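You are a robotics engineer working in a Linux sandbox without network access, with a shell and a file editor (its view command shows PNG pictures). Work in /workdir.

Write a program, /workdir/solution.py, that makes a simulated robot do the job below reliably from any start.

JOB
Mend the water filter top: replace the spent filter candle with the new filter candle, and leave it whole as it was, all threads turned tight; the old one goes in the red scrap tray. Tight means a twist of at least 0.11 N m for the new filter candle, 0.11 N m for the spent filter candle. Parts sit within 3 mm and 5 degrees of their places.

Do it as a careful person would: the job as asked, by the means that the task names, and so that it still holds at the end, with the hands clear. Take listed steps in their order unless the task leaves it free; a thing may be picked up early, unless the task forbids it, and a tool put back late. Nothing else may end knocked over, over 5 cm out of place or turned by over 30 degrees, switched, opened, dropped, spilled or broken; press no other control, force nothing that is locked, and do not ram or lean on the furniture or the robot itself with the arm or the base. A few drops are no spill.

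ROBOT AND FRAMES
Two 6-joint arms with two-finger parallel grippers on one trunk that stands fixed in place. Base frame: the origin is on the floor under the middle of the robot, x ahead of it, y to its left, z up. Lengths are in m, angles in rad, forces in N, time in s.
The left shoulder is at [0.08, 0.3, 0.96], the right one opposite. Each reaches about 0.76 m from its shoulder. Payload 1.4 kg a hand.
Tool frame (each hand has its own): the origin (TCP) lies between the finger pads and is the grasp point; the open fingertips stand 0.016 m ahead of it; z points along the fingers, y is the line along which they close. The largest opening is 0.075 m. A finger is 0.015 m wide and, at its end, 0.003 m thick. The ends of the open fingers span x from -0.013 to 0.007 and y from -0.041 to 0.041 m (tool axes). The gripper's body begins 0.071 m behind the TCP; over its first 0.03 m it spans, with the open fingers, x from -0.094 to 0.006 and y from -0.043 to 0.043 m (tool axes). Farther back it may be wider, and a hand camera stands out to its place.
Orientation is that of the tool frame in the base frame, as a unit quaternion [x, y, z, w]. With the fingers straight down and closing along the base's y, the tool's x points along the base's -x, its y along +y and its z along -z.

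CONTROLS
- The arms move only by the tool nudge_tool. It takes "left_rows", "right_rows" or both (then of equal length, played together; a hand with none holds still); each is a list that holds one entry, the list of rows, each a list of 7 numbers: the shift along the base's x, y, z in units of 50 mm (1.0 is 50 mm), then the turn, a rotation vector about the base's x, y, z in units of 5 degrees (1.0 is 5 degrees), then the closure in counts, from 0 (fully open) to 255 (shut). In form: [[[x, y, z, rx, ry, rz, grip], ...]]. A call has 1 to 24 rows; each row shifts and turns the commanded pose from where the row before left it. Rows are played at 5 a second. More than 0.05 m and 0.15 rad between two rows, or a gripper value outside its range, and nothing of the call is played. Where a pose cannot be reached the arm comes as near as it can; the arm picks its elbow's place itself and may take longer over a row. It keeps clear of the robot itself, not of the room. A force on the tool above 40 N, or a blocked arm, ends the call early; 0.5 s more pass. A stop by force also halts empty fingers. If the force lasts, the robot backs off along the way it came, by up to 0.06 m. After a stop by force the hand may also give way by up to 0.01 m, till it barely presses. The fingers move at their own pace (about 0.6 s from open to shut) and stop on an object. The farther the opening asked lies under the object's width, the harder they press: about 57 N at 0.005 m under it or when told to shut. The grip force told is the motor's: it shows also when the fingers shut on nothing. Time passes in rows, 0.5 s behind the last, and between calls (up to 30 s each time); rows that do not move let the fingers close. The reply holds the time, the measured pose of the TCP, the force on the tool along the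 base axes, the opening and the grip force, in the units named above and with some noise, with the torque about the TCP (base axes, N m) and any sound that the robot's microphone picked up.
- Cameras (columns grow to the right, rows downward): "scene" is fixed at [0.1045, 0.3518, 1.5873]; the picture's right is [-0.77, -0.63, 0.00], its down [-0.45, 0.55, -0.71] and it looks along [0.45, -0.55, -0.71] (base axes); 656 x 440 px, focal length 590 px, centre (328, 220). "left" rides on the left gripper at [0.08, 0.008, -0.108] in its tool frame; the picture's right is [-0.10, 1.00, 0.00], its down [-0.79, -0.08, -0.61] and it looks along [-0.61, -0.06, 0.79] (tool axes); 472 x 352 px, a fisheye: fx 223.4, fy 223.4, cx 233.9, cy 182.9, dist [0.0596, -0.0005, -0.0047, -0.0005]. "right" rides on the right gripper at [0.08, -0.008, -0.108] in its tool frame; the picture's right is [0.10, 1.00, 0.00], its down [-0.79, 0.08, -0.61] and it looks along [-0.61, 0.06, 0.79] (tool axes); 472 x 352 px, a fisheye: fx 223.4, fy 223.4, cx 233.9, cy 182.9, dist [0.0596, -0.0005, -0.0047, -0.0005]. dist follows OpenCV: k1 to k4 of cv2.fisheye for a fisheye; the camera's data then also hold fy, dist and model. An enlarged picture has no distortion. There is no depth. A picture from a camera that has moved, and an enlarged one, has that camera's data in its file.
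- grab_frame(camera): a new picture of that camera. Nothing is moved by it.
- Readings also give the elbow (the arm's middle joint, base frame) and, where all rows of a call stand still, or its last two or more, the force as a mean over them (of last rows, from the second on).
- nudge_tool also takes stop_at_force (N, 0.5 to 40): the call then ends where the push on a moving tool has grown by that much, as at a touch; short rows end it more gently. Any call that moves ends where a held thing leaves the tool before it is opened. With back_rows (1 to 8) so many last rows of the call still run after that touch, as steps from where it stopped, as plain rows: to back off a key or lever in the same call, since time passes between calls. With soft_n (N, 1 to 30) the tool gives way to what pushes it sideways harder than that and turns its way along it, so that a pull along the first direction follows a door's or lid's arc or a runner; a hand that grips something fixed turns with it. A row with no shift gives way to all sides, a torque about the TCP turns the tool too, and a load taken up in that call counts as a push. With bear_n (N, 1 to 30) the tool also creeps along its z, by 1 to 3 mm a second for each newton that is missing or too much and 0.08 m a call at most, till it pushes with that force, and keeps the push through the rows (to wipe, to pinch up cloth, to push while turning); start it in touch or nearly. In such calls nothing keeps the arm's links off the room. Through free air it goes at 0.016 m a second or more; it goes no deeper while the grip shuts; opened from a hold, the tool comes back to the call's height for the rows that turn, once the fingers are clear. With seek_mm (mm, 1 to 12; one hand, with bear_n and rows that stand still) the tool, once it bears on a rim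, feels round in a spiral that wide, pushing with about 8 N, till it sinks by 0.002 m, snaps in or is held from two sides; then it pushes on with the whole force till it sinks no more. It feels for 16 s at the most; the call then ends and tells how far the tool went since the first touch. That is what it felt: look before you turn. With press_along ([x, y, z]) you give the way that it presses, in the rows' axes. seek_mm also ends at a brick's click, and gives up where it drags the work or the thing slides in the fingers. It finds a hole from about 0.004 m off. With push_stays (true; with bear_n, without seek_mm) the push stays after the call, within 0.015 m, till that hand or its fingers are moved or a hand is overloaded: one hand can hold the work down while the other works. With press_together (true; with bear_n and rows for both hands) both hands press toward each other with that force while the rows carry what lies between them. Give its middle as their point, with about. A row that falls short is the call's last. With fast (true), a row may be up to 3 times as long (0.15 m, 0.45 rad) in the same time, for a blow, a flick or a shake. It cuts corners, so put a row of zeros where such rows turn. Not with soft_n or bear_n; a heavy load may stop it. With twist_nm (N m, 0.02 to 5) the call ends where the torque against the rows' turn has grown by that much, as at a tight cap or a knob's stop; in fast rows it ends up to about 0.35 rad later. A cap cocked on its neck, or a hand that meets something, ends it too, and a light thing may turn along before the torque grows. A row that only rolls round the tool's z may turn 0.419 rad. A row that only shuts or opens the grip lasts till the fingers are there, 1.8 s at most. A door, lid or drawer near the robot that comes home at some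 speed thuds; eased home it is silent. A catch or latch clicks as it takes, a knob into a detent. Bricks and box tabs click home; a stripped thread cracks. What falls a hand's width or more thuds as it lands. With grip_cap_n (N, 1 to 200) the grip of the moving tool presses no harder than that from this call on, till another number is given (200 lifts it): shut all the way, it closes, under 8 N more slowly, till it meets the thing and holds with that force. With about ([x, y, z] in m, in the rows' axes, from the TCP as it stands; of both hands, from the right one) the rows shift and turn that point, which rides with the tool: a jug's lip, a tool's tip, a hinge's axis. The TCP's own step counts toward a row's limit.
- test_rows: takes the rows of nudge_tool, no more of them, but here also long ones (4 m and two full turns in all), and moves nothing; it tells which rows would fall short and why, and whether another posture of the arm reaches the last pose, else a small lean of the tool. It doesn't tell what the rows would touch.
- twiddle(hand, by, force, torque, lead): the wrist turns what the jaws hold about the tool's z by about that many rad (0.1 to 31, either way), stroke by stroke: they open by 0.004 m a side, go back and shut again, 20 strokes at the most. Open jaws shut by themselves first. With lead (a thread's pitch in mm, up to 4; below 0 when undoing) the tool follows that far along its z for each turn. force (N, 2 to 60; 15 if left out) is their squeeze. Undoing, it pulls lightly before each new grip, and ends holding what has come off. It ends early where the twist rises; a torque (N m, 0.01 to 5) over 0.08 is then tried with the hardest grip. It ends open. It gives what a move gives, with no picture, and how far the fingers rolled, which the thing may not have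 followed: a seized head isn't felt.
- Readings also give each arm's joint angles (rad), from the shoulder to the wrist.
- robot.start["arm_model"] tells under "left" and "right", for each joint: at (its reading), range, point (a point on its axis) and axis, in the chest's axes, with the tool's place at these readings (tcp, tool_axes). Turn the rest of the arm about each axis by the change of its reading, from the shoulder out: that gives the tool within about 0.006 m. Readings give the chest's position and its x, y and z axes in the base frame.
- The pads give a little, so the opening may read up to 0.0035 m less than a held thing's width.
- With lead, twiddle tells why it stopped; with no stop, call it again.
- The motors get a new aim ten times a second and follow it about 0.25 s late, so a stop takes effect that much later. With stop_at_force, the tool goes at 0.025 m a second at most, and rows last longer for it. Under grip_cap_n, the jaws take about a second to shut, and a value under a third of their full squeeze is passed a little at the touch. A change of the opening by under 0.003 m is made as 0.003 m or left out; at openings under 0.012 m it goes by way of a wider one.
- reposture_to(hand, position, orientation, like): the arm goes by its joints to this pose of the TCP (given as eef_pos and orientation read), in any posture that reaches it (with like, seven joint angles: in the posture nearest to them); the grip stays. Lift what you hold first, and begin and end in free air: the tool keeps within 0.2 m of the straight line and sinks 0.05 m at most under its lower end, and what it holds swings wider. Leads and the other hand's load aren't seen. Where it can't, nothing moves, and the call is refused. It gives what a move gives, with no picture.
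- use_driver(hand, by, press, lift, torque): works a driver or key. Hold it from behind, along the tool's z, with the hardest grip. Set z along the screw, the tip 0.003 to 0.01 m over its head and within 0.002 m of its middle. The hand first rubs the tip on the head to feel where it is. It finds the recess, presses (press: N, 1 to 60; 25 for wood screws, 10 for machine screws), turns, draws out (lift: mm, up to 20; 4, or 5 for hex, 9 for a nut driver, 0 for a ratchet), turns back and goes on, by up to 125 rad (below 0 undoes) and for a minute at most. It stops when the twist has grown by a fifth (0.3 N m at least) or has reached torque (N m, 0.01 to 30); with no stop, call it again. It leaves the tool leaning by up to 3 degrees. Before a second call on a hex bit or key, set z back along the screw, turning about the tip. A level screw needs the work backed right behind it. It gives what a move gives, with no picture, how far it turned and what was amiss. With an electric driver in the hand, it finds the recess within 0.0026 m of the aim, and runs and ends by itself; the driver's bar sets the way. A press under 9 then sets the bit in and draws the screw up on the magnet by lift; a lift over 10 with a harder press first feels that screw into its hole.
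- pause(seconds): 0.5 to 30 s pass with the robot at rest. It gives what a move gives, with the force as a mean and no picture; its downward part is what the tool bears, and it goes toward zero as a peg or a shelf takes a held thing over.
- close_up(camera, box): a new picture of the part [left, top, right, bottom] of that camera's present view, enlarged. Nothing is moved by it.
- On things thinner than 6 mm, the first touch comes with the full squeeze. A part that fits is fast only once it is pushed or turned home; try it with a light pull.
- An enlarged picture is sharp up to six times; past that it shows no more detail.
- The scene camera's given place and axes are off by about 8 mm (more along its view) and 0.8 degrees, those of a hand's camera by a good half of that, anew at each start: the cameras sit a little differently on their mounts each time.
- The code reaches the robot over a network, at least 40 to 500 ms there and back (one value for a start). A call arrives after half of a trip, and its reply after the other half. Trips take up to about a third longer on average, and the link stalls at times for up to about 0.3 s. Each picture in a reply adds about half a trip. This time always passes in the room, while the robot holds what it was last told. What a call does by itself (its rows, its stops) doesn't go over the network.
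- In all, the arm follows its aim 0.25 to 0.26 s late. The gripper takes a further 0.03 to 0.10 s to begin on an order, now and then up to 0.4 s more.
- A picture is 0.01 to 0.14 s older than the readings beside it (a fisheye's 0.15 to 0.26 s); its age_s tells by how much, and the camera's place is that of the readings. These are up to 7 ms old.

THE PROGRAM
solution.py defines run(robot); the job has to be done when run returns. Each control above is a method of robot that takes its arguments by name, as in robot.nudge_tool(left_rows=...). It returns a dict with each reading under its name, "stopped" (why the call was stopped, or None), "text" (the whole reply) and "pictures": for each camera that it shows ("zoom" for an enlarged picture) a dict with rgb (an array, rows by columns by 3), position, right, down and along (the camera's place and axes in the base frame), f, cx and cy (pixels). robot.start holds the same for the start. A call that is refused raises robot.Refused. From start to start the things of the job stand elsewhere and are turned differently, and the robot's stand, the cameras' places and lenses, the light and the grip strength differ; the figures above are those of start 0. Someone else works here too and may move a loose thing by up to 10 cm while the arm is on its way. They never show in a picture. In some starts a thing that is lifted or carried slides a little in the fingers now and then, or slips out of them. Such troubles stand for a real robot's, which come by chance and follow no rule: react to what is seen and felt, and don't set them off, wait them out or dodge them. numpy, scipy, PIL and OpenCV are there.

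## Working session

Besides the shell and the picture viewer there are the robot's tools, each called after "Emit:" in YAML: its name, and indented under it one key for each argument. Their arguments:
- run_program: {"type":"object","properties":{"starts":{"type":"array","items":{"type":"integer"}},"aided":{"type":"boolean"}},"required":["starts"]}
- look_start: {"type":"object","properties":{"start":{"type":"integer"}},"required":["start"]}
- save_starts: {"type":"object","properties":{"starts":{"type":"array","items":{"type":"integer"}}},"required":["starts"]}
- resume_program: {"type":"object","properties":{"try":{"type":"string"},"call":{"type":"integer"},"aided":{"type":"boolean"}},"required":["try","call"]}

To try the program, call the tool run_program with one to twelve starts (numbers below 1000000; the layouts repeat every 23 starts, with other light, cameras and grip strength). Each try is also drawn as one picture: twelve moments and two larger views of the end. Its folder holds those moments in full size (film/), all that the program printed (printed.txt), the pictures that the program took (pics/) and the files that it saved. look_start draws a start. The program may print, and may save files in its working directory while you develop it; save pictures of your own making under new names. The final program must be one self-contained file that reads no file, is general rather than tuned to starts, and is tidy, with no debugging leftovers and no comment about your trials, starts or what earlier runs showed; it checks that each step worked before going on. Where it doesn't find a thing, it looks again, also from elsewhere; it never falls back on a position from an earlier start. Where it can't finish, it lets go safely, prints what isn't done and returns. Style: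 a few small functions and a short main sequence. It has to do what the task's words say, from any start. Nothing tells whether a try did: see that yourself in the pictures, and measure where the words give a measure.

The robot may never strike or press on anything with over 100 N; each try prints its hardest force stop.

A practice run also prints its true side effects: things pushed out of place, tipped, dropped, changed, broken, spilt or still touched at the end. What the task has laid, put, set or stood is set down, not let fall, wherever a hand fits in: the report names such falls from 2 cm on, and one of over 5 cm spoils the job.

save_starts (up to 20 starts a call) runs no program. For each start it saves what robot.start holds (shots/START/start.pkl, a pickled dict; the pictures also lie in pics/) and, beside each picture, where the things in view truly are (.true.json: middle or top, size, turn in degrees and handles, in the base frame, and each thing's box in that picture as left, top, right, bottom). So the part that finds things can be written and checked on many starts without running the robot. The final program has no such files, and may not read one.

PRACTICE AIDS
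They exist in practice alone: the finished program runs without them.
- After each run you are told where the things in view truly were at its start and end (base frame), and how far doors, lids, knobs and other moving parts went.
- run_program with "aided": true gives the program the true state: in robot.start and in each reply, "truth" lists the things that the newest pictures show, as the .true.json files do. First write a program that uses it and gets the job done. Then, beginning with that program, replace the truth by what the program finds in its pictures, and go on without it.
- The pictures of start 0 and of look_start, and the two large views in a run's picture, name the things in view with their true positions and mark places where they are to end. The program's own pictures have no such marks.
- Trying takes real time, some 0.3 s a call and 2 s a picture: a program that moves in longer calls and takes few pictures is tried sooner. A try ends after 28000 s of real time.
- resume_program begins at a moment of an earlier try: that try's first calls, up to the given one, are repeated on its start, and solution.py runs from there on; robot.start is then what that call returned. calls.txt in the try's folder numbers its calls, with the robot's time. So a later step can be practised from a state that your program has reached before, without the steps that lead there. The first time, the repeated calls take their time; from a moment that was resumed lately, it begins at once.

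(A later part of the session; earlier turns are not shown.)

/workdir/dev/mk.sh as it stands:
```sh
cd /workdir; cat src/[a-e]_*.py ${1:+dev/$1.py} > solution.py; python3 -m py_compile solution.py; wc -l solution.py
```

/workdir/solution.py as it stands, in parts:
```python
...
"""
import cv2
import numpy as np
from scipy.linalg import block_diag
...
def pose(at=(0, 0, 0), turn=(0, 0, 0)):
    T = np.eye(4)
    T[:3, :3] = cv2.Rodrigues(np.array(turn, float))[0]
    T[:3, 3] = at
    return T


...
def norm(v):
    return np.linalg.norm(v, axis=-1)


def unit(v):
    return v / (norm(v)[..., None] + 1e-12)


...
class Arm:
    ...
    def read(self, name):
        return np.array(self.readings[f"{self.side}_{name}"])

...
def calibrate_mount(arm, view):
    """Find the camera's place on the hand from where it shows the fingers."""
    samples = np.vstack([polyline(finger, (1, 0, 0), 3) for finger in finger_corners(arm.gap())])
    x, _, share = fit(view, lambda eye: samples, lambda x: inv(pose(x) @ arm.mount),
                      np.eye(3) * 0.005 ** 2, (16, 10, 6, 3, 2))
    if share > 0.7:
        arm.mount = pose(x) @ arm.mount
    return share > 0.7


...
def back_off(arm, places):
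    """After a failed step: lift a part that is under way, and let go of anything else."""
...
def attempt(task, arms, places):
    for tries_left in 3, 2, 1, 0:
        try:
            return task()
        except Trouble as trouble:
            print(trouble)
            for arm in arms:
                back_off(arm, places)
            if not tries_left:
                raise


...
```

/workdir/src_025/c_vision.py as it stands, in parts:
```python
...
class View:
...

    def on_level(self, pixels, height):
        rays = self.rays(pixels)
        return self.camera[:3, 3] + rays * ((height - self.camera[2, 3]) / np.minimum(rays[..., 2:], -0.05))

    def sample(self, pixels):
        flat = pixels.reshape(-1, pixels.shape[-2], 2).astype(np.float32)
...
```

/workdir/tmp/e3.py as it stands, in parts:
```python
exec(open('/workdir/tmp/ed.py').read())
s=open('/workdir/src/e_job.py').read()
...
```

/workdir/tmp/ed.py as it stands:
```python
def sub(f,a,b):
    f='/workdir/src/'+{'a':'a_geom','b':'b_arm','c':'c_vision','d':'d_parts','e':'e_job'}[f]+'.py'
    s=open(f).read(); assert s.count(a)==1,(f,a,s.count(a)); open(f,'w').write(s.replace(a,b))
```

Emit:
run_program:
  starts: [0,1,2,3,4,5,6,7,8,9,10,11]
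  aided: true

```text
start 0: the program ran to its end; ended at 397 s after 239 calls; force stops 0; side effects: none; picture: runs/028_start0/film.png
truly, at the start (base frame, m): chamber lid middle [0.547, -0.31, 0.889], turned -90.0 degrees; new filter candle middle [0.505, 0.145, 0.774], turned 13.0 degrees; red scrap tray top [0.532, -0.123, 0.751], turned 66.0 degrees; filter chamber middle [0.547, -0.31, 0.808], turned -90.0 degrees; scrap tray middle [0.532, -0.123, 0.762], turned -24.0 degrees; filter work board middle [0.547, -0.11, 0.748], turned -90.0 degrees
truly, at the end (base frame, m): candle cage middle [0.404, -0.307, 0.794], turned -91.0 degrees; strainer dish middle [0.422, -0.454, 0.757], turned -111.0 degrees; carbon cartridge middle [0.422, -0.454, 0.766], turned -111.0 degrees; chamber lid middle [0.404, -0.654, 0.76], turned -133.0 degrees; new filter candle middle [0.505, 0.145, 0.774], turned 13.0 degrees; spent filter candle middle [0.528, -0.12, 0.785], turned -55.0 degrees; red scrap tray top [0.532, -0.123, 0.751], turned 66.0 degrees; scrap tray middle [0.532, -0.123, 0.762], turned -24.0 degrees; filter work board middle [0.547, -0.11, 0.748], turned -90.0 degrees; filter chamber middle [0.554, -0.309, 0.808], turned -89.0 degrees; leaflet middle [0.83, -0.104, 0.868], turned -90.0 degrees; green school t-shirt middle [0.623, 0.511, 0.769], its own corners (two of the hem, then the upper outer ends) [[0.636, 0.478, 0.745], [0.64, 0.504, 0.74], [0.708, 0.569, 0.74], [0.521, 0.484, 0.74]], the middle of its top edge [0.605, 0.555, 0.741], 22% lying open; washing basket middle [0.62, 0.505, 0.78], turned 0.0 degrees
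inject spent candle (0.03, 0.015) 0.14
injected slip
calls 240 pictures 31 time 396.5 real 807
recovered

start 1: the program ran to its end; ended at 410 s after 216 calls; force stops 0; side effects: none; picture: runs/028_start1/film.png
truly, at the start (base frame, m): chamber lid middle [0.497, -0.21, 0.889], turned -90.0 degrees; new filter candle middle [0.478, 0.26, 0.774], turned 141.0 degrees; red scrap tray top [0.516, 0.066, 0.751], turned 14.0 degrees; filter chamber middle [0.497, -0.21, 0.808], turned -90.0 degrees; scrap tray middle [0.516, 0.066, 0.762], turned -76.0 degrees; filter work board middle [0.497, -0.01, 0.748], turned -90.0 degrees
truly, at the end (base frame, m): chamber lid middle [0.363, -0.559, 0.76], turned -143.0 degrees; new filter candle middle [0.478, 0.26, 0.774], turned 141.0 degrees; spent filter candle middle [0.525, 0.079, 0.785], turned -101.0 degrees; red scrap tray top [0.516, 0.066, 0.751], turned 14.0 degrees; scrap tray middle [0.516, 0.066, 0.762], turned -76.0 degrees; filter work board middle [0.497, -0.01, 0.748], turned -90.0 degrees; filter chamber middle [0.498, -0.209, 0.808], turned -89.0 degrees; leaflet middle [0.778, -0.01, 0.868], turned -90.0 degrees; washing basket middle [0.57, 0.605, 0.78], turned 0.0 degrees; green school t-shirt middle [0.573, 0.611, 0.769], its own corners (two of the hem, then the upper outer ends) [[0.586, 0.578, 0.745], [0.59, 0.604, 0.74], [0.658, 0.669, 0.74], [0.471, 0.584, 0.74]], the middle of its top edge [0.555, 0.655, 0.741], 22% lying open
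inject spent candle (-0.01, 0.03) 0.15
injected slip
calls 217 pictures 30 time 409.0 real 796
recovered

start 2: the program ran to its end; ended at 494 s after 235 calls; force stops 0; side effects: none; picture: runs/028_start2/film.png
truly, at the start (base frame, m): chamber lid middle [0.497, -0.21, 0.889], turned -90.0 degrees; new filter candle middle [0.46, 0.299, 0.774], turned 96.0 degrees; red scrap tray top [0.426, 0.114, 0.751], turned 137.0 degrees; filter chamber middle [0.497, -0.21, 0.808], turned -90.0 degrees; scrap tray middle [0.426, 0.114, 0.762], turned 47.0 degrees; filter work board middle [0.497, -0.01, 0.748], turned -90.0 degrees
truly, at the end (base frame, m): candle cage middle [0.362, -0.21, 0.794], turned -85.0 degrees; strainer dish middle [0.385, -0.36, 0.757], turned -113.0 degrees; carbon cartridge middle [0.385, -0.36, 0.766], turned -113.0 degrees; chamber lid middle [0.356, -0.558, 0.76], turned -144.0 degrees; new filter candle middle [0.46, 0.299, 0.774], turned 96.0 degrees; spent filter candle middle [0.438, 0.117, 0.785], turned 163.0 degrees; red scrap tray top [0.428, 0.115, 0.751], turned 137.0 degrees; scrap tray middle [0.428, 0.115, 0.762], turned 47.0 degrees; filter work board middle [0.497, -0.01, 0.748], turned -90.0 degrees; filter chamber middle [0.502, -0.2, 0.808], turned -85.0 degrees; leaflet middle [0.778, -0.01, 0.868], turned -90.0 degrees; washing basket middle [0.57, 0.605, 0.78], turned 0.0 degrees; green school t-shirt middle [0.573, 0.611, 0.769], its own corners (two of the hem, then the upper outer ends) [[0.586, 0.578, 0.745], [0.59, 0.604, 0.74], [0.658, 0.669, 0.74], [0.471, 0.584, 0.74]], the middle of its top edge [0.555, 0.655, 0.741], 22% lying open
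inject spent candle (-0.01, 0.05) 0.15
injected slip
calls 236 pictures 31 time 493.6 real 955
recovered

start 3: the program ran to its end; ended at 352 s after 215 calls; force stops 0; side effects: none; picture: runs/028_start3/film.png
truly, at the start (base frame, m): chamber lid middle [0.547, -0.36, 0.889], turned -90.0 degrees; new filter candle middle [0.507, 0.055, 0.774], turned -102.0 degrees; red scrap tray top [0.502, -0.084, 0.751], turned -89.0 degrees; filter chamber middle [0.547, -0.36, 0.808], turned -90.0 degrees; scrap tray middle [0.502, -0.084, 0.762], turned -179.0 degrees; filter work board middle [0.547, -0.16, 0.748], turned -90.0 degrees; washing basket middle [0.62, 0.455, 0.78], turned 0.0 degrees; green school t-shirt middle [0.623, 0.461, 0.769], its own corners (two of the hem, then the upper outer ends) [[0.636, 0.428, 0.745], [0.64, 0.454, 0.74], [0.708, 0.519, 0.74], [0.521, 0.434, 0.74]], the middle of its top edge [0.605, 0.505, 0.741], 22% lying open
truly, at the end (base frame, m): candle cage middle [0.404, -0.354, 0.794], turned -91.0 degrees; strainer dish middle [0.421, -0.503, 0.757], turned -112.0 degrees; chamber lid middle [0.4, -0.703, 0.76], turned -132.0 degrees; new filter candle middle [0.507, 0.055, 0.774], turned -101.0 degrees; spent filter candle middle [0.529, -0.08, 0.778], turned 64.0 degrees; red scrap tray top [0.502, -0.084, 0.751], turned -89.0 degrees; scrap tray middle [0.502, -0.084, 0.762], turned -179.0 degrees; filter work board middle [0.547, -0.16, 0.748], turned -90.0 degrees; filter chamber middle [0.553, -0.362, 0.808], turned -90.0 degrees; leaflet middle [0.828, -0.16, 0.868], turned -90.0 degrees; green school t-shirt middle [0.623, 0.461, 0.769], its own corners (two of the hem, then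 the upper outer ends) [[0.636, 0.428, 0.745], [0.64, 0.454, 0.74], [0.708, 0.519, 0.74], [0.521, 0.434, 0.74]], the middle of its top edge [0.605, 0.505, 0.741], 22% lying open; washing basket middle [0.62, 0.455, 0.78], turned 0.0 degrees
inject spent candle (-0.02, 0.08) 0.15
injected slip
calls 216 pictures 29 time 351.6 real 719
recovered

start 4: the program ran to its end; ended at 369 s after 221 calls; force stops 0; side effects: none; picture: runs/028_start4/film.png
truly, at the start (base frame, m): chamber lid middle [0.547, -0.36, 0.889], turned -90.0 degrees; new filter candle middle [0.525, 0.168, 0.774], turned -118.0 degrees; red scrap tray top [0.547, -0.108, 0.751], turned 97.0 degrees; filter chamber middle [0.547, -0.36, 0.808], turned -90.0 degrees; filter work board middle [0.547, -0.16, 0.748], turned -90.0 degrees; scrap tray middle [0.547, -0.108, 0.762], turned 7.0 degrees; washing basket middle [0.62, 0.455, 0.78], turned 0.0 degrees; green school t-shirt middle [0.623, 0.461, 0.769], its own corners (two of the hem, then the upper outer ends) [[0.636, 0.428, 0.745], [0.64, 0.454, 0.74], [0.708, 0.519, 0.74], [0.521, 0.434, 0.74]], the middle of its top edge [0.605, 0.505, 0.741], 22% lying open
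truly, at the end (base frame, m): candle cage middle [0.406, -0.355, 0.794], turned -92.0 degrees; strainer dish middle [0.423, -0.501, 0.757], turned -104.0 degrees; chamber lid middle [0.406, -0.701, 0.76], turned -131.0 degrees; new filter candle middle [0.525, 0.168, 0.774], turned -118.0 degrees; spent filter candle middle [0.556, -0.102, 0.785], turned 27.0 degrees; red scrap tray top [0.547, -0.108, 0.751], turned 97.0 degrees; scrap tray middle [0.547, -0.108, 0.762], turned 7.0 degrees; filter work board middle [0.547, -0.16, 0.748], turned -90.0 degrees; filter chamber middle [0.548, -0.362, 0.808], turned -87.0 degrees; leaflet middle [0.828, -0.16, 0.868], turned -90.0 degrees; green school t-shirt middle [0.623, 0.461, 0.769], its own corners (two of the hem, then the upper outer ends) [[0.636, 0.428, 0.745], [0.64, 0.454, 0.74], [0.708, 0.519, 0.74], [0.521, 0.434, 0.74]], the middle of its top edge [0.605, 0.505, 0.741], 22% lying open; washing basket middle [0.62, 0.455, 0.78], turned 0.0 degrees
inject spent candle (-0.03, 0.13) 0.15
injected slip
calls 222 pictures 31 time 369.4 real 750
recovered

start 5: the program ran to its end; ended at 354 s after 211 calls; force stops 1, the hardest at 40 N; side effects: none; picture: runs/028_start5/film.png
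truly, at the start (base frame, m): chamber lid middle [0.497, -0.31, 0.889], turned -90.0 degrees; new filter candle middle [0.484, 0.198, 0.774], turned -46.0 degrees; red scrap tray top [0.41, 0.018, 0.751], turned 10.0 degrees; filter chamber middle [0.497, -0.31, 0.808], turned -90.0 degrees; scrap tray middle [0.41, 0.018, 0.762], turned -80.0 degrees; filter work board middle [0.497, -0.11, 0.748], turned -90.0 degrees; washing basket middle [0.57, 0.505, 0.78], turned 0.0 degrees; green school t-shirt middle [0.573, 0.511, 0.769], its own corners (two of the hem, then the upper outer ends) [[0.586, 0.478, 0.745], [0.59, 0.504, 0.74], [0.658, 0.569, 0.74], [0.471, 0.484, 0.74]], the middle of its top edge [0.555, 0.555, 0.741], 22% lying open
truly, at the end (base frame, m): candle cage middle [0.353, -0.307, 0.794], turned -92.0 degrees; strainer dish middle [0.369, -0.452, 0.757], turned -115.0 degrees; carbon cartridge middle [0.369, -0.453, 0.766], turned -115.0 degrees; chamber lid middle [0.347, -0.651, 0.76], turned -139.0 degrees; new filter candle middle [0.485, 0.198, 0.774], turned -46.0 degrees; spent filter candle middle [0.492, -0.359, 0.794], turned -139.0 degrees; red scrap tray top [0.41, 0.018, 0.751], turned 10.0 degrees; filter chamber middle [0.499, -0.315, 0.808], turned -96.0 degrees; filter work board middle [0.497, -0.11, 0.748], turned -90.0 degrees; scrap tray middle [0.41, 0.018, 0.762], turned -80.0 degrees; washing basket middle [0.57, 0.505, 0.78], turned 0.0 degrees; green school t-shirt middle [0.573, 0.511, 0.769], its own corners (two of the hem, then the upper outer ends) [[0.586, 0.478, 0.745], [0.59, 0.504, 0.74], [0.658, 0.569, 0.74], [0.471, 0.484, 0.74]], the middle of its top edge [0.555, 0.555, 0.741], 22% lying open
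inject spent candle (0.008, -0.004) 0.09
injected slip
the fingers missed the spent candle
Stopped: stopped in row 1 (right hand): the force on the tool passed its limit at 40 N (the readings are from after the stop); the commanded pose is now the measured one. Not done: put it in the scrap tray; set up the left arm; fit the new candle; screw it tight; put back the cage; put back the dish; put back the lid
calls 212 pictures 28 time 354.3 real 724

start 6: the program ran to its end; ended at 669 s after 339 calls; force stops 0; side effects: none; picture: runs/028_start6/film.png
truly, at the start (base frame, m): chamber lid middle [0.547, -0.36, 0.889], turned -90.0 degrees; new filter candle middle [0.498, 0.117, 0.774], turned -151.0 degrees; red scrap tray top [0.596, -0.148, 0.751], turned -74.0 degrees; filter chamber middle [0.547, -0.36, 0.808], turned -90.0 degrees; filter work board middle [0.547, -0.16, 0.748], turned -90.0 degrees; scrap tray middle [0.596, -0.148, 0.762], turned -164.0 degrees; washing basket middle [0.62, 0.455, 0.78], turned 0.0 degrees; green school t-shirt middle [0.623, 0.461, 0.769], its own corners (two of the hem, then the upper outer ends) [[0.636, 0.428, 0.745], [0.64, 0.454, 0.74], [0.708, 0.519, 0.74], [0.521, 0.434, 0.74]], the middle of its top edge [0.605, 0.505, 0.741], 22% lying open
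truly, at the end (base frame, m): candle cage middle [0.404, -0.357, 0.794], turned -92.0 degrees; strainer dish middle [0.423, -0.503, 0.757], turned -110.0 degrees; carbon cartridge middle [0.423, -0.504, 0.766], turned -110.0 degrees; chamber lid middle [0.403, -0.7, 0.76], turned -130.0 degrees; new filter candle middle [0.543, -0.357, 0.8], turned -109.0 degrees; spent filter candle middle [0.597, -0.146, 0.785], turned -62.0 degrees; red scrap tray top [0.597, -0.148, 0.751], turned -74.0 degrees; filter chamber middle [0.543, -0.357, 0.808], turned -89.0 degrees; scrap tray middle [0.597, -0.148, 0.762], turned -164.0 degrees; filter work board middle [0.547, -0.16, 0.748], turned -90.0 degrees; leaflet middle [0.829, -0.154, 0.868], turned -90.0 degrees; washing basket middle [0.62, 0.455, 0.78], turned 0.0 degrees; green school t-shirt middle [0.623, 0.461, 0.769], its own corners (two of the hem, then the upper outer ends) [[0.636, 0.428, 0.745], [0.64, 0.454, 0.74], [0.708, 0.519, 0.74], [0.521, 0.434, 0.74]], the middle of its top edge [0.605, 0.505, 0.741], 22% lying open
inject new candle (-0.035, -0.01) 0.13
injected slip
the new candle has to be gripped anew
calls 340 pictures 54 time 669.0 real 1394
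recovered

start 7: the program ran to its end; ended at 670 s after 335 calls; force stops 0; side effects: none; picture: runs/028_start7/film.png
truly, at the start (base frame, m): chamber lid middle [0.397, -0.26, 0.889], turned -90.0 degrees; new filter candle middle [0.408, 0.266, 0.774], turned -18.0 degrees; red scrap tray top [0.431, -0.011, 0.751], turned -139.0 degrees; filter chamber middle [0.397, -0.26, 0.808], turned -90.0 degrees; washing basket middle [0.47, 0.555, 0.78], turned 0.0 degrees; green school t-shirt middle [0.473, 0.561, 0.769], its own corners (two of the hem, then the upper outer ends) [[0.486, 0.528, 0.745], [0.49, 0.554, 0.74], [0.558, 0.619, 0.74], [0.371, 0.534, 0.74]], the middle of its top edge [0.455, 0.605, 0.741], 22% lying open; filter work board middle [0.397, -0.06, 0.748], turned -90.0 degrees; scrap tray middle [0.431, -0.011, 0.762], turned 131.0 degrees
truly, at the end (base frame, m): candle cage middle [0.314, -0.153, 0.794], turned -66.0 degrees; strainer dish middle [0.381, -0.447, 0.757], turned -125.0 degrees; carbon cartridge middle [0.38, -0.448, 0.766], turned -125.0 degrees; chamber lid middle [0.258, -0.609, 0.76], turned -159.0 degrees; new filter candle middle [0.394, -0.26, 0.8], turned 165.0 degrees; spent filter candle middle [0.432, -0.009, 0.785], turned -61.0 degrees; filter chamber middle [0.394, -0.26, 0.808], turned -90.0 degrees; filter work board middle [0.397, -0.06, 0.748], turned -90.0 degrees; scrap tray middle [0.432, -0.01, 0.762], turned 131.0 degrees; leaflet middle [0.678, -0.06, 0.868], turned -90.0 degrees; washing basket middle [0.47, 0.555, 0.78], turned 0.0 degrees; green school t-shirt middle [0.473, 0.561, 0.769], its own corners (two of the hem, then the upper outer ends) [[0.486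, 0.528, 0.745], [0.49, 0.554, 0.74], [0.558, 0.619, 0.74], [0.371, 0.534, 0.74]], the middle of its top edge [0.455, 0.605, 0.741], 22% lying open
inject new candle (-0.03, 0.02) 0.15
injected slip
the new candle has to be gripped anew
calls 336 pictures 54 time 670.0 real 1396
recovered

start 8: the program ran to its end; ended at 772 s after 364 calls; force stops 0; side effects: none; picture: runs/028_start8/film.png
truly, at the start (base frame, m): chamber lid middle [0.497, -0.36, 0.889], turned -90.0 degrees; new filter candle middle [0.502, 0.064, 0.774], turned 17.0 degrees; red scrap tray top [0.493, -0.172, 0.751], turned -68.0 degrees; filter chamber middle [0.497, -0.36, 0.808], turned -90.0 degrees; green school t-shirt middle [0.573, 0.461, 0.769], its own corners (two of the hem, then the upper outer ends) [[0.586, 0.428, 0.745], [0.59, 0.454, 0.74], [0.658, 0.519, 0.74], [0.471, 0.434, 0.74]], the middle of its top edge [0.555, 0.505, 0.741], 22% lying open; washing basket middle [0.57, 0.455, 0.78], turned 0.0 degrees; scrap tray middle [0.493, -0.172, 0.762], turned -158.0 degrees; filter work board middle [0.497, -0.16, 0.748], turned -90.0 degrees
truly, at the end (base frame, m): candle cage middle [0.355, -0.357, 0.794], turned -93.0 degrees; strainer dish middle [0.37, -0.502, 0.757], turned -116.0 degrees; carbon cartridge middle [0.37, -0.502, 0.766], turned -116.0 degrees; chamber lid middle [0.348, -0.702, 0.76], turned -137.0 degrees; new filter candle middle [0.546, -0.382, 0.784], turned 157.0 degrees; spent filter candle middle [0.498, -0.167, 0.785], turned -60.0 degrees; red scrap tray top [0.493, -0.172, 0.751], turned -68.0 degrees; filter chamber middle [0.499, -0.364, 0.808], turned -90.0 degrees; scrap tray middle [0.493, -0.172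, 0.762], turned -158.0 degrees; filter work board middle [0.497, -0.16, 0.748], turned -90.0 degrees; green school t-shirt middle [0.573, 0.461, 0.769], its own corners (two of the hem, then the upper outer ends) [[0.586, 0.428, 0.745], [0.59, 0.454, 0.74], [0.658, 0.519, 0.74], [0.471, 0.434, 0.74]], the middle of its top edge [0.555, 0.505, 0.741], 22% lying open; washing basket middle [0.57, 0.455, 0.78], turned 0.0 degrees
inject new candle (-0.02, 0.05) 0.15
injected slip
the new candle lies out of reach
the new candle lies out of reach
the new candle lies out of reach
Stopped: the new candle lies out of reach. Not done: fit the new candle; screw it tight; put back the cage; put back the dish; put back the lid
calls 365 pictures 63 time 772.2 real 1567

start 9: the program ran to its end; ended at 679 s after 381 calls; force stops 0; side effects: none; picture: runs/028_start9/film.png
truly, at the start (base frame, m): chamber lid middle [0.547, -0.31, 0.889], turned -90.0 degrees; new filter candle middle [0.545, 0.16, 0.774], turned 94.0 degrees; red scrap tray top [0.477, 0.004, 0.751], turned -131.0 degrees; filter chamber middle [0.547, -0.31, 0.808], turned -90.0 degrees; scrap tray middle [0.477, 0.004, 0.762], turned 139.0 degrees; filter work board middle [0.547, -0.11, 0.748], turned -90.0 degrees
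truly, at the end (base frame, m): candle cage middle [0.403, -0.305, 0.794], turned -90.0 degrees; strainer dish middle [0.42, -0.451, 0.757], turned -112.0 degrees; carbon cartridge middle [0.42, -0.451, 0.766], turned -112.0 degrees; chamber lid middle [0.399, -0.65, 0.76], turned -136.0 degrees; new filter candle middle [0.547, -0.309, 0.8], turned -167.0 degrees; spent filter candle middle [0.478, 0.005, 0.785], turned -52.0 degrees; filter chamber middle [0.547, -0.309, 0.808], turned -88.0 degrees; filter work board middle [0.547, -0.11, 0.748], turned -90.0 degrees; scrap tray middle [0.477, 0.004, 0.762], turned 139.0 degrees; leaflet middle [0.83, -0.094, 0.868], turned -90.0 degrees
inject new candle (-0.05, 0.07) 0.15
injected slip
calls 382 pictures 60 time 679.0 real 1350
recovered

start 10: the program ran to its end; ended at 818 s after 372 calls; force stops 0; side effects: fl candle is still touched; picture: runs/028_start10/film.png
truly, at the start (base frame, m): chamber lid middle [0.497, -0.26, 0.889], turned -90.0 degrees; new filter candle middle [0.497, 0.183, 0.774], turned 13.0 degrees; red scrap tray top [0.421, 0.029, 0.751], turned 159.0 degrees; scrap tray middle [0.421, 0.029, 0.762], turned 69.0 degrees
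truly, at the end (base frame, m): candle cage middle [0.36, -0.26, 0.794], turned -88.0 degrees; strainer dish middle [0.378, -0.407, 0.757], turned -114.0 degrees; carbon cartridge middle [0.378, -0.407, 0.766], turned -114.0 degrees; chamber lid middle [0.356, -0.605, 0.76], turned -141.0 degrees; new filter candle middle [0.086, 0.108, 0.165], turned 125.0 degrees; spent filter candle middle [0.437, 0.046, 0.785], turned -49.0 degrees; red scrap tray top [0.422, 0.044, 0.751], turned 159.0 degrees; filter chamber middle [0.498, -0.259, 0.808], turned -90.0 degrees; scrap tray middle [0.422, 0.044, 0.762], turned 69.0 degrees; filter work board middle [0.497, -0.06, 0.748], turned -90.0 degrees; washing basket middle [0.57, 0.555, 0.78], turned 0.0 degrees
inject new candle (-0.02, 0.11) 0.16
injected slip
the new candle is not where it was
the fingers missed the new candle
the fingers missed the new candle
Stopped: the fingers missed the new candle. Not done: fit the new candle; screw it tight; put back the cage; put back the dish; put back the lid
calls 373 pictures 62 time 817.5 real 1883

start 11: the program ran to its end; ended at 729 s after 364 calls; force stops 0; side effects: none; picture: runs/028_start11/film.png
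truly, at the start (base frame, m): chamber lid middle [0.447, -0.31, 0.889], turned -90.0 degrees; new filter candle middle [0.429, 0.233, 0.774], turned 8.0 degrees; red scrap tray top [0.417, 0.002, 0.751], turned -36.0 degrees; filter chamber middle [0.447, -0.31, 0.808], turned -90.0 degrees; green school t-shirt middle [0.523, 0.511, 0.769], its own corners (two of the hem, then the upper outer ends) [[0.536, 0.478, 0.745], [0.54, 0.504, 0.74], [0.608, 0.569, 0.74], [0.421, 0.484, 0.74]], the middle of its top edge [0.505, 0.555, 0.741], 22% lying open; washing basket middle [0.52, 0.505, 0.78], turned 0.0 degrees; filter work board middle [0.447, -0.11, 0.748], turned -90.0 degrees; scrap tray middle [0.417, 0.002, 0.762], turned -126.0 degrees
truly, at the end (base frame, m): candle cage middle [0.324, -0.249, 0.794], turned -78.0 degrees; strainer dish middle [0.323, -0.456, 0.757], turned -120.0 degrees; carbon cartridge middle [0.322, -0.456, 0.766], turned -119.0 degrees; chamber lid middle [0.301, -0.654, 0.76], turned -145.0 degrees; new filter candle middle [0.35, -0.114, 0.781], turned -56.0 degrees; spent filter candle middle [0.42, 0.005, 0.785], turned -47.0 degrees; red scrap tray top [0.417, 0.002, 0.751], turned -36.0 degrees; filter chamber middle [0.458, -0.313, 0.808], turned -90.0 degrees; filter work board middle [0.447, -0.11, 0.748], turned -90.0 degrees; washing basket middle [0.52, 0.505, 0.78], turned 0.0 degrees; green school t-shirt middle [0.523, 0.511, 0.769], its own corners (two of the hem, then the upper outer ends) [[0.536, 0.478, 0.745], [0.54, 0.504, 0.74], [0.608, 0.569, 0.74], [0.421, 0.484, 0.74]], the middle of its top edge [0.505, 0.555, 0.741], 22% lying open; scrap tray middle [0.417, 0.002, 0.762], turned -126.0 degrees
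inject new candle (0.018, -0.02) 0.12
injected slip
the new candle is not where it was
the new candle is not where it was
the new candle has not stayed where it was put
Stopped: the new candle has not stayed where it was put. Not done: fit the new candle; screw it tight; put back the cage; put back the dish; put back the lid
calls 365 pictures 57 time 729.0 real 1391
```

```bash
cd /workdir && for s in 5 11 10; do echo "=== $s"; sed -n '/INJECT/,$p' runs/028_start$s/dev.txt | grep -v "reconcile" | cut -c1-230 | head -60; done
```

```text
=== 5
176 277 scrap INJECT spent candle [   8.6 -203.    90.4]
178 279 scrap FELL T[   9. -244.   47.] y-102 t60
180 282  BACK right injected slip
180 282  BACK left injected slip
196 328 scrap.pick_loose.find SEE chamber 0.63 [  -2.3 -197.6   58.7] tilt [0.7 0. ] T[  -1. -199.   61.] y-90 t0 
200 337 scrap.pick_loose.pick SEE spent c 0.47 [   4.7 -242.7   48.4] tilt az-99 el51 T[   9. -244.   47.] y-102 t60 T[  -1. -199.   61.] y-90 t0
207 345 scrap.pick_loose.pick.close_on MOVE short [ -8.   -3.2 -12.5] [-0.8  2.3 -0.1] room 0.49 at [   9.1 -251.5   83.2] miss [ -8.   -3.2 -12.6] e [-0.2  1.5  0.6  0.3  0.7 -0. ] F [-5.7  2.6 19.8] Tz 0.56 g64.6
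209 348 back_off.let_go !! stopped in row 1 (right hand): the force on the tool passed its limit at 40 N (the readings are from after the stop); the commanded pose is now the measured one []
=== 11
255 453 start_thread INJECT new candle [  25.8 -217.6  120.2]
256 454 start_thread !! None ['heard: thud']
257 456 start_thread FELL T[  40. -230.   52.] y159 t34
259 459  BACK right injected slip
259 459  BACK left injected slip
276 510 start_thread.pick_loose.find SEE chamber 0.71 [   0.2 -201.5   58.8] tilt [ 0.4 -0.3] T[   3. -202.   61.] y-88 t0 
284 531 start_thread.pick_loose.pick.travel MOVE short [ 3.6 -0.6  3.2] [ 0.8  9.3 -0.8] room -0.17 at [  68.6 -240.6  125.3] miss [-0.5 -0.5  0.2] e [-0.  -0.2  0.4 -0.2  0.   0.1] F [ 3.2  0.6 -0.1] Tz 0.0 g63.4
286 532 start_thread.pick_loose.pick SEE new can 0.29 [  32.1 -229.3   50.9] tilt az-41 el56 T[  40. -230.   52.] y159 t34 T[   3. -202.   61.] y-88 t0
286 532  BACK right the new candle is not where it was
286 532  BACK left the new candle is not where it was
304 590 start_thread.pick_loose.find SEE chamber 0.67 [   0.9 -202.3   58.5] tilt [ 1.  -0.4] T[   3. -202.   61.] y-88 t0 
313 612 start_thread.pick_loose.pick.travel MOVE short [5.  1.3 7.8] [-0.   9.4 -2.8] room -0.19 at [  71.1 -228.8  117.1] miss [0.5 0.6 4.8] e [ 0.1 -0.4 -0.4  0.5 -0.1  0.3] F [0.7 0.  0.6] Tz -0.02 g63.4
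315 613 start_thread.pick_loose.pick SEE new can 0.30 [  23.3 -220.    46.1] tilt az-38 el54 T[  40. -230.   52.] y159 t34 T[   3. -202.   61.] y-88 t0
315 613  BACK right the new candle is not where it was
315 613  BACK left the new candle is not where it was
333 671 start_thread.pick_loose.find SEE chamber 0.70 [   1.4 -201.4   58.6] tilt [1.7 1. ] T[   3. -202.   61.] y-88 t0 
335 680 start_thread.pick_loose.pick.travel MOVE short [ 0.9 -1.7  2.9] [-0.   0.   0.3] room 1.05 at [  18.5 -210.9  118.8] miss [ 0.9 -1.7  2.9] e [-0.3 -0.1 -0.7  0.7 -0.1 -0.4] F [1.  0.3 0.8] Tz 0.01 g63.4
337 682 start_thread.pick_loose.pick SEE new can 0.70 [  39.3 -230.4   54.8] tilt az-43 el57 T[  40. -230.   52.] y159 t34 T[   3. -202.   61.] y-88 t0
344 691 start_thread.pick_loose.pick.close_on MOVE short [-1.3  0.  -1.8] [-0.1  0.1 -0.1] room 1.12 at [  44.7 -233.3   77.3] miss [-1.3  0.  -1.8] e [ 0.   0.1  0.2 -0.2  0.   0. ] F [-5.   1.3  6.6] Tz 0.1 g63.0
345 693 start_thread.pick_loose.pick GRIP at [  44.7 -233.1   74.9] miss [-1.3 -0.2  0.6] e [ 0.  -0.3  0.1  0.4  0.1  0.1] F [-1.3  0.7  6. ] Tz 0.01 g51.1 off [1. 0. 0.]
346 694 start_thread.pick_loose.comes_off RELAX [  44.9 -232.    75.1] T[  47. -232.   52.] y156 t34
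347 695 start_thread.pick_loose.comes_off PUSH  at [  40.7 -231.4   78.1] miss [ 4.3 -0.6 10.9] e [ 0.  -1.4 -0.1 -0.1  0.1 -0. ] F [ 1.2 -0.7 -2.7] Tz 0.0 g51.1
350 699 start_thread.pick_loose.comes_off MOVE short [ 0.7 -0.1  3.1] [-0.1 -0.7  0. ] room 1.06 at [  44.2 -231.9  111.9] miss [ 0.7 -0.1  3.1] e [ 0.  -0.7  0.4 -0.4  0.  -0. ] F [ 0.9 -0.4 -1.6] Tz 0.02 g51.1
352 700 start_thread.pick_loose.comes_off.clearest SEE chamber 0.59 [  13.1 -203.    62.9] tilt [-1.   0.5] T[  11. -203.   61.] y-90 t0 
352 700 start_thread.pick_loose.comes_off.clearest SEE chamber 0.32 [   0.1 -201.1   99.2] tilt [-0.2  1.4] T[  11. -203.   61.] y-90 t0 
352 700 start_thread.pick_loose OFF True at [  44.4 -231.9  112.1] miss [ 0.5 -0.1  2.9] e [ 0.  -0.7  0.4 -0.4  0.  -0. ] F [-0.3  0.6 -3.1] Tz 0.06 g51.1 T[  11. -203.   61.] y-90 t0
356 714 start_thread.carry_to.set_down MOVE short [-2.2 -0.5  3.5] [-0.1  0.4 -0.5] room 0.45 at [-120.3   15.2   68.9] miss [-2.2 -0.5  3.5] e [ 0.  -0.7 -0.   0.8 -0.2  0.6] F [ 0.3 -0.1  0.7] Tz 0.0 g51.1
357 716 start_thread.carry_to.set_down PUSH 1 at [-122.8   14.    61. ] miss [ 0.4  0.7 -4.6] e [ 0.   0.5  0.4 -1.3 -0.   0.1] F [ 0.6 -2.1  6.1] Tz 0.0 g51.1
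358 717 start_thread.carry_to.set_down RELAX [-122.5   14.    61.7] T[-118.   18.   37.] y-44 t35
362 721 start_thread.carry_to.set_down SEE new can 0.23 [-112.8    4.1   47.2] tilt az119 el59 T[-97.  -4.  34.] y-56 t21 
362 721  BACK right the new candle has not stayed where it was put
362 721  BACK left the new candle has not stayed where it was put
=== 10
267 490 start_thread INJECT new candle [-21.7 -90.6 156.7]
268 491 start_thread !! None ['heard: thud, thud']
269 493 start_thread FELL T[-411.  166. -582.] y120 t92
271 496  BACK right injected slip
271 496  BACK left injected slip
300 596 start_thread.pick_loose.find SEE chamber 0.70 [   0.2 -196.4   58.5] tilt [0.3 0.1] T[   1. -199.   61.] y-90 t0 
302 604 start_thread.pick_loose.pick.travel MOVE short [-0.3 -1.9 -2.6] [ 0. -0.  0.] room 0.55 at [-132.1  -15.4   79.8] miss [-0.3 -1.9 -2.6] e [-0.2  0.1  0.5 -0.5 -0.1 -0.3] F [0.2 0.  1.2] Tz -0.01 g63.4
304 605 start_thread.pick_loose.pick SEE new can 0.28 [-157.5   23.1   16.8] tilt az-2 el11 T[-411.  167. -582.] y121 t92 
304 605  BACK right the new candle is not where it was
304 605  BACK left the new candle is not where it was
333 708 start_thread.pick_loose.find SEE chamber 0.72 [   0.1 -196.2   58.9] tilt [0.5 0.6] T[   1. -199.   61.] y-90 t0 
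335 718 start_thread.pick_loose.pick.travel MOVE short [ 0.5  1.6 -3.6] [-0.3  0.5 -0.5] room 0.32 at [-212.2  115.    92.2] miss [ 0.5  1.5 -3.6] e [-0.   1.1 -1.2  0.5 -0.3  0.5] F [0.5 0.7 0.5] Tz 0.02 g63.4
337 719 start_thread.pick_loose.pick SEE new can 0.41 [-224.5  119.6   11.4] tilt az0 el21 T[-411.  168. -582.] y123 t92 
341 728  BACK right the fingers missed the new candle
341 728  BACK left the fingers missed the new candle
358 785 start_thread.pick_loose.find SEE chamber 0.73 [  -0.1 -196.1   58.5] tilt [0.5 0.4] T[   1. -199.   61.] y-90 t0 
363 797 start_thread.pick_loose.pick SEE new can 0.41 [-222.9  165.4   13.3] tilt az-1 el10 T[-411.  168. -582.] y124 t92 
370 811  BACK right the fingers missed the new candle
370 811  BACK left the fingers missed the new candle
```

```bash
cd /workdir && cp -r src src_028 && python3 - <<'E'
exec(open('/workdir/tmp/ed.py').read())
sub('e', """    for tries_left in 3, 2, 1, 0:
        try:
            return task()
        except Trouble as trouble:
            print(trouble)
            for arm in arms:
                back_off(arm, places)
""", """    for tries_left in reversed(range(5)):
        try:
            return task()
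        except Trouble as trouble:
            print(trouble)
            for arm in arms:
                with suppress(Trouble):
                    back_off(arm, places)
""")
sub('a', "import cv2\nimport numpy as np", "from contextlib import suppress\n\nimport cv2\nimport numpy as np")
E
bash dev/mk.sh; awk 'length>120{print FILENAME": "FNR}' solution.py; python3 -m pyflakes solution.py 2>&1 | head; python3 - <<'E'
import ast,re
s=open('/workdir/solution.py').read()
t=ast.parse(s)
names=[n.name for n in ast.walk(t) if isinstance(n,(ast.FunctionDef,ast.ClassDef))]
for n in t.body:
    if isinstance(n,ast.Assign):
        for x in ast.walk(n.targets[0]):
            if isinstance(x,ast.Name): names.append(x.id)
for n in names:
    if len(re.findall(r'\b'+n+r'\b',s))<2: print('unused',n)
E
cat dev/ma.sh; timeout 500 bash dev/ma.sh "0" "7"
```

```text
1282 solution.py
python3.13: No module named pyflakes
unused run
unused on_level
cd /workdir; (for i in ${1:-0 2 4 6 8 10}; do python3 dev/mock.py $i 2>&1 | tail -12; done > tmp/m0.txt) & (for i in ${2:-1 3 5 7 9}; do python3 dev/mock.py $i 2>&1 | tail -12; done > tmp/m1.txt); wait; cat tmp/m0.txt tmp/m1.txt | cut -c1-220 | head -${3:-50}
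== 0 time 667 calls 309 pics 64 {'new c': [-0.0, -200.0, 21.0], 'lid': [5.0, -200.0, 119.0], 'strai': [5.0, -200.0, 107.0], 'candl': [5.0, -200.0, 12.0], 'spent': [-10.0, -25.0, 5.0]}
{'calibrate': 47, 'survey': 15, 'lift_out': 74, 'unscrew': 136, 'scrap': 22, 'start_thread': 125, 'tighten': 145, 'put_back': 97, 'withdraw': 5}
== 7 time 622 calls 286 pics 56 {'new c': [0.0, -200.0, 21.0], 'lid': [4.0, -199.0, 119.0], 'strai': [4.0, -199.0, 107.0], 'candl': [4.0, -199.0, 12.0], 'spent': [42.0, 39.0, 5.0]}
```

```bash
cd /workdir && grep -n "on_level" -r src dev/mock.py dev/rec2.py dev/lib.py | head; python3 - <<'E'
exec(open('/workdir/tmp/ed.py').read())
sub('c', '''    def on_level(self, pixels, height):
        rays = self.rays(pixels)
        return self.camera[:3, 3] + rays * ((height - self.camera[2, 3]) / np.minimum(rays[..., 2:], -0.05))

''', '')
E
grep -n "\.rays\|def rays" src/*.py dev/mock.py dev/rec2.py
```

```text
src/c_vision.py:30:    def on_level(self, pixels, height):
src/c_vision.py:23:    def rays(self, pixels):
```

```bash
cd /workdir && python3 - <<'E'
exec(open('/workdir/tmp/ed.py').read())
sub('c', '''    def rays(self, pixels):
        """Directions, in the board's frame, that pixels look along."""
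        flat = (np.asarray(pixels, float) - self.centre) / self.focus
        angles = np.linspace(0, 1.6, 400)
        angle = np.interp(norm(flat), self.lens(angles), angles)[..., None]
        return np.concatenate([np.sin(angle) * unit(flat), np.cos(angle)], -1) @ self.camera[:3, :3].T

''', '')
sub('c', '''        arm.mount = pose(x) @ arm.mount
    return share > 0.7
''', '''        arm.mount = pose(x) @ arm.mount
''')
E
bash dev/mk.sh; grep -n "rays\|on_level\|truth\|open(\|pickle\|print(" solution.py; python3 - <<'E'
import ast,re,builtins,symtable
s=open('/workdir/solution.py').read()
t=ast.parse(s)
names=[n.name for n in ast.walk(t) if isinstance(n,(ast.FunctionDef,ast.ClassDef))]
for n in t.body:
    if isinstance(n,ast.Assign):
        for x in ast.walk(n.targets[0]):
            if isinstance(x,ast.Name): names.append(x.id)
    if isinstance(n,(ast.Import,ast.ImportFrom)): names+=[a.asname or a.name for a in n.names]
for n in names:
    if len(re.findall(r'\b'+n+r'\b',s))<2: print('unused',n)
top=symtable.symtable(s,'s','exec'); G={x.get_name() for x in top.get_symbols() if x.is_assigned() or x.is_imported() or x.is_namespace()}
def walk(tb):
    for x in tb.get_symbols():
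        if x.is_global() and x.is_referenced() and x.get_name() not in G and not hasattr(builtins,x.get_name()): print('undefined',tb.get_name(),x.get_name())
        if tb.get_type()=='function' and x.is_local() and not x.is_referenced() and x.get_name() not in('_','self') and not any(x.get_name() in [y.get_name() for y in c.get_symbols()] for c in tb.get_children()): print('unused local',tb.get_name(),x.get_name())
    for c in tb.get_children(): walk(c)
walk(top)
E
timeout 500 bash dev/ma.sh "3" "13"; bash dev/mk.sh; cp solution.py tmp/sol_029.py
```

```text
1270 solution.py
69:def footprint(T):
543:    return np.stack(np.broadcast_arrays(radius * np.cos(angle), radius * np.sin(angle), height), -1)
857:    return footprint(at)[:3, 3]
961:        point, chamber = footprint(places[candle])[:3, 3] + aside, places[CHAMBER][:3, 3]
976:    places[CHAMBER] = footprint(find(arm, CHAMBER, [places[CHAMBER]]))
1032:    places[TRAY] = footprint(find(arm, TRAY, [pose((0, 0.05, 0), turn * UP) for turn in np.arange(0, 180, 12) * DEG]))
1033:    places[CHAMBER] = footprint(find(arm, LID, [pose((0, -BOARD.size[1] / 4, LID.seat))]))
1042:        places[CHAMBER] = footprint(seen)
1046:    middle = footprint(seen) if part in COVERS else places[CHAMBER]
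1064:    axis, start, press = footprint(places[SPENT])[:3, 3] + SPENT.seat * UP, 0, 12
1083:    places[TRAY] = footprint(find(arm, TRAY, [places[TRAY]]))
1090:    places[TRAY] = footprint(find(arm, TRAY, [places[TRAY]]))
1139:    places[CHAMBER] = footprint(find(arm, CHAMBER, [places[CHAMBER]]))
1157:    axis, start, torques = footprint(places[FRESH])[:3, 3] + (FRESH.seat + 0.005) * UP, 0, []
1215:        at = footprint(arm.carried())
1226:            print(trouble)
1241:        print(f"The {arm.side} hand is not clear: {trouble}")
1268:        print(f"Stopped: {trouble}. Not done:", "; ".join(name for name, *_ in steps))
unused run
unused local genexpr .0
unused local genexpr .0
unused local polyline contrast
unused local polyline parts
unused local lambda eye
unused local genexpr .0
unused local outline spread
unused local genexpr .0
unused local genexpr .0
unused local whitest_spot arm
unused local find shifts
unused local genexpr .0
unused local best_grip arm
unused local best_grip part
unused local best_grip places
unused local best_grip spun
unused local twist axis
unused local genexpr .0
unused local find_loose arm
unused local genexpr .0
unused local pick_loose grips
unused local carry_to point
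unused local take_out middle
unused local genexpr .0
unused local genexpr .0
unused local genexpr .0
== 3 time 617 calls 287 pics 57 {'new c': [-0.0, -200.0, 21.0], 'lid': [5.0, -200.0, 119.0], 'strai': [5.0, -200.0, 107.0], 'candl': [5.0, -200.0, 12.0], 'spent': [-39.0, 64.0, 5.0]}
== 13 time 629 calls 289 pics 58 {'new c': [-0.0, -200.0, 21.0], 'lid': [4.0, -199.0, 119.0], 'strai': [4.0, -199.0, 107.0], 'candl': [4.0, -199.0, 12.0], 'spent': [-122.0, 28.0, 5.0]}
1270 solution.py
```

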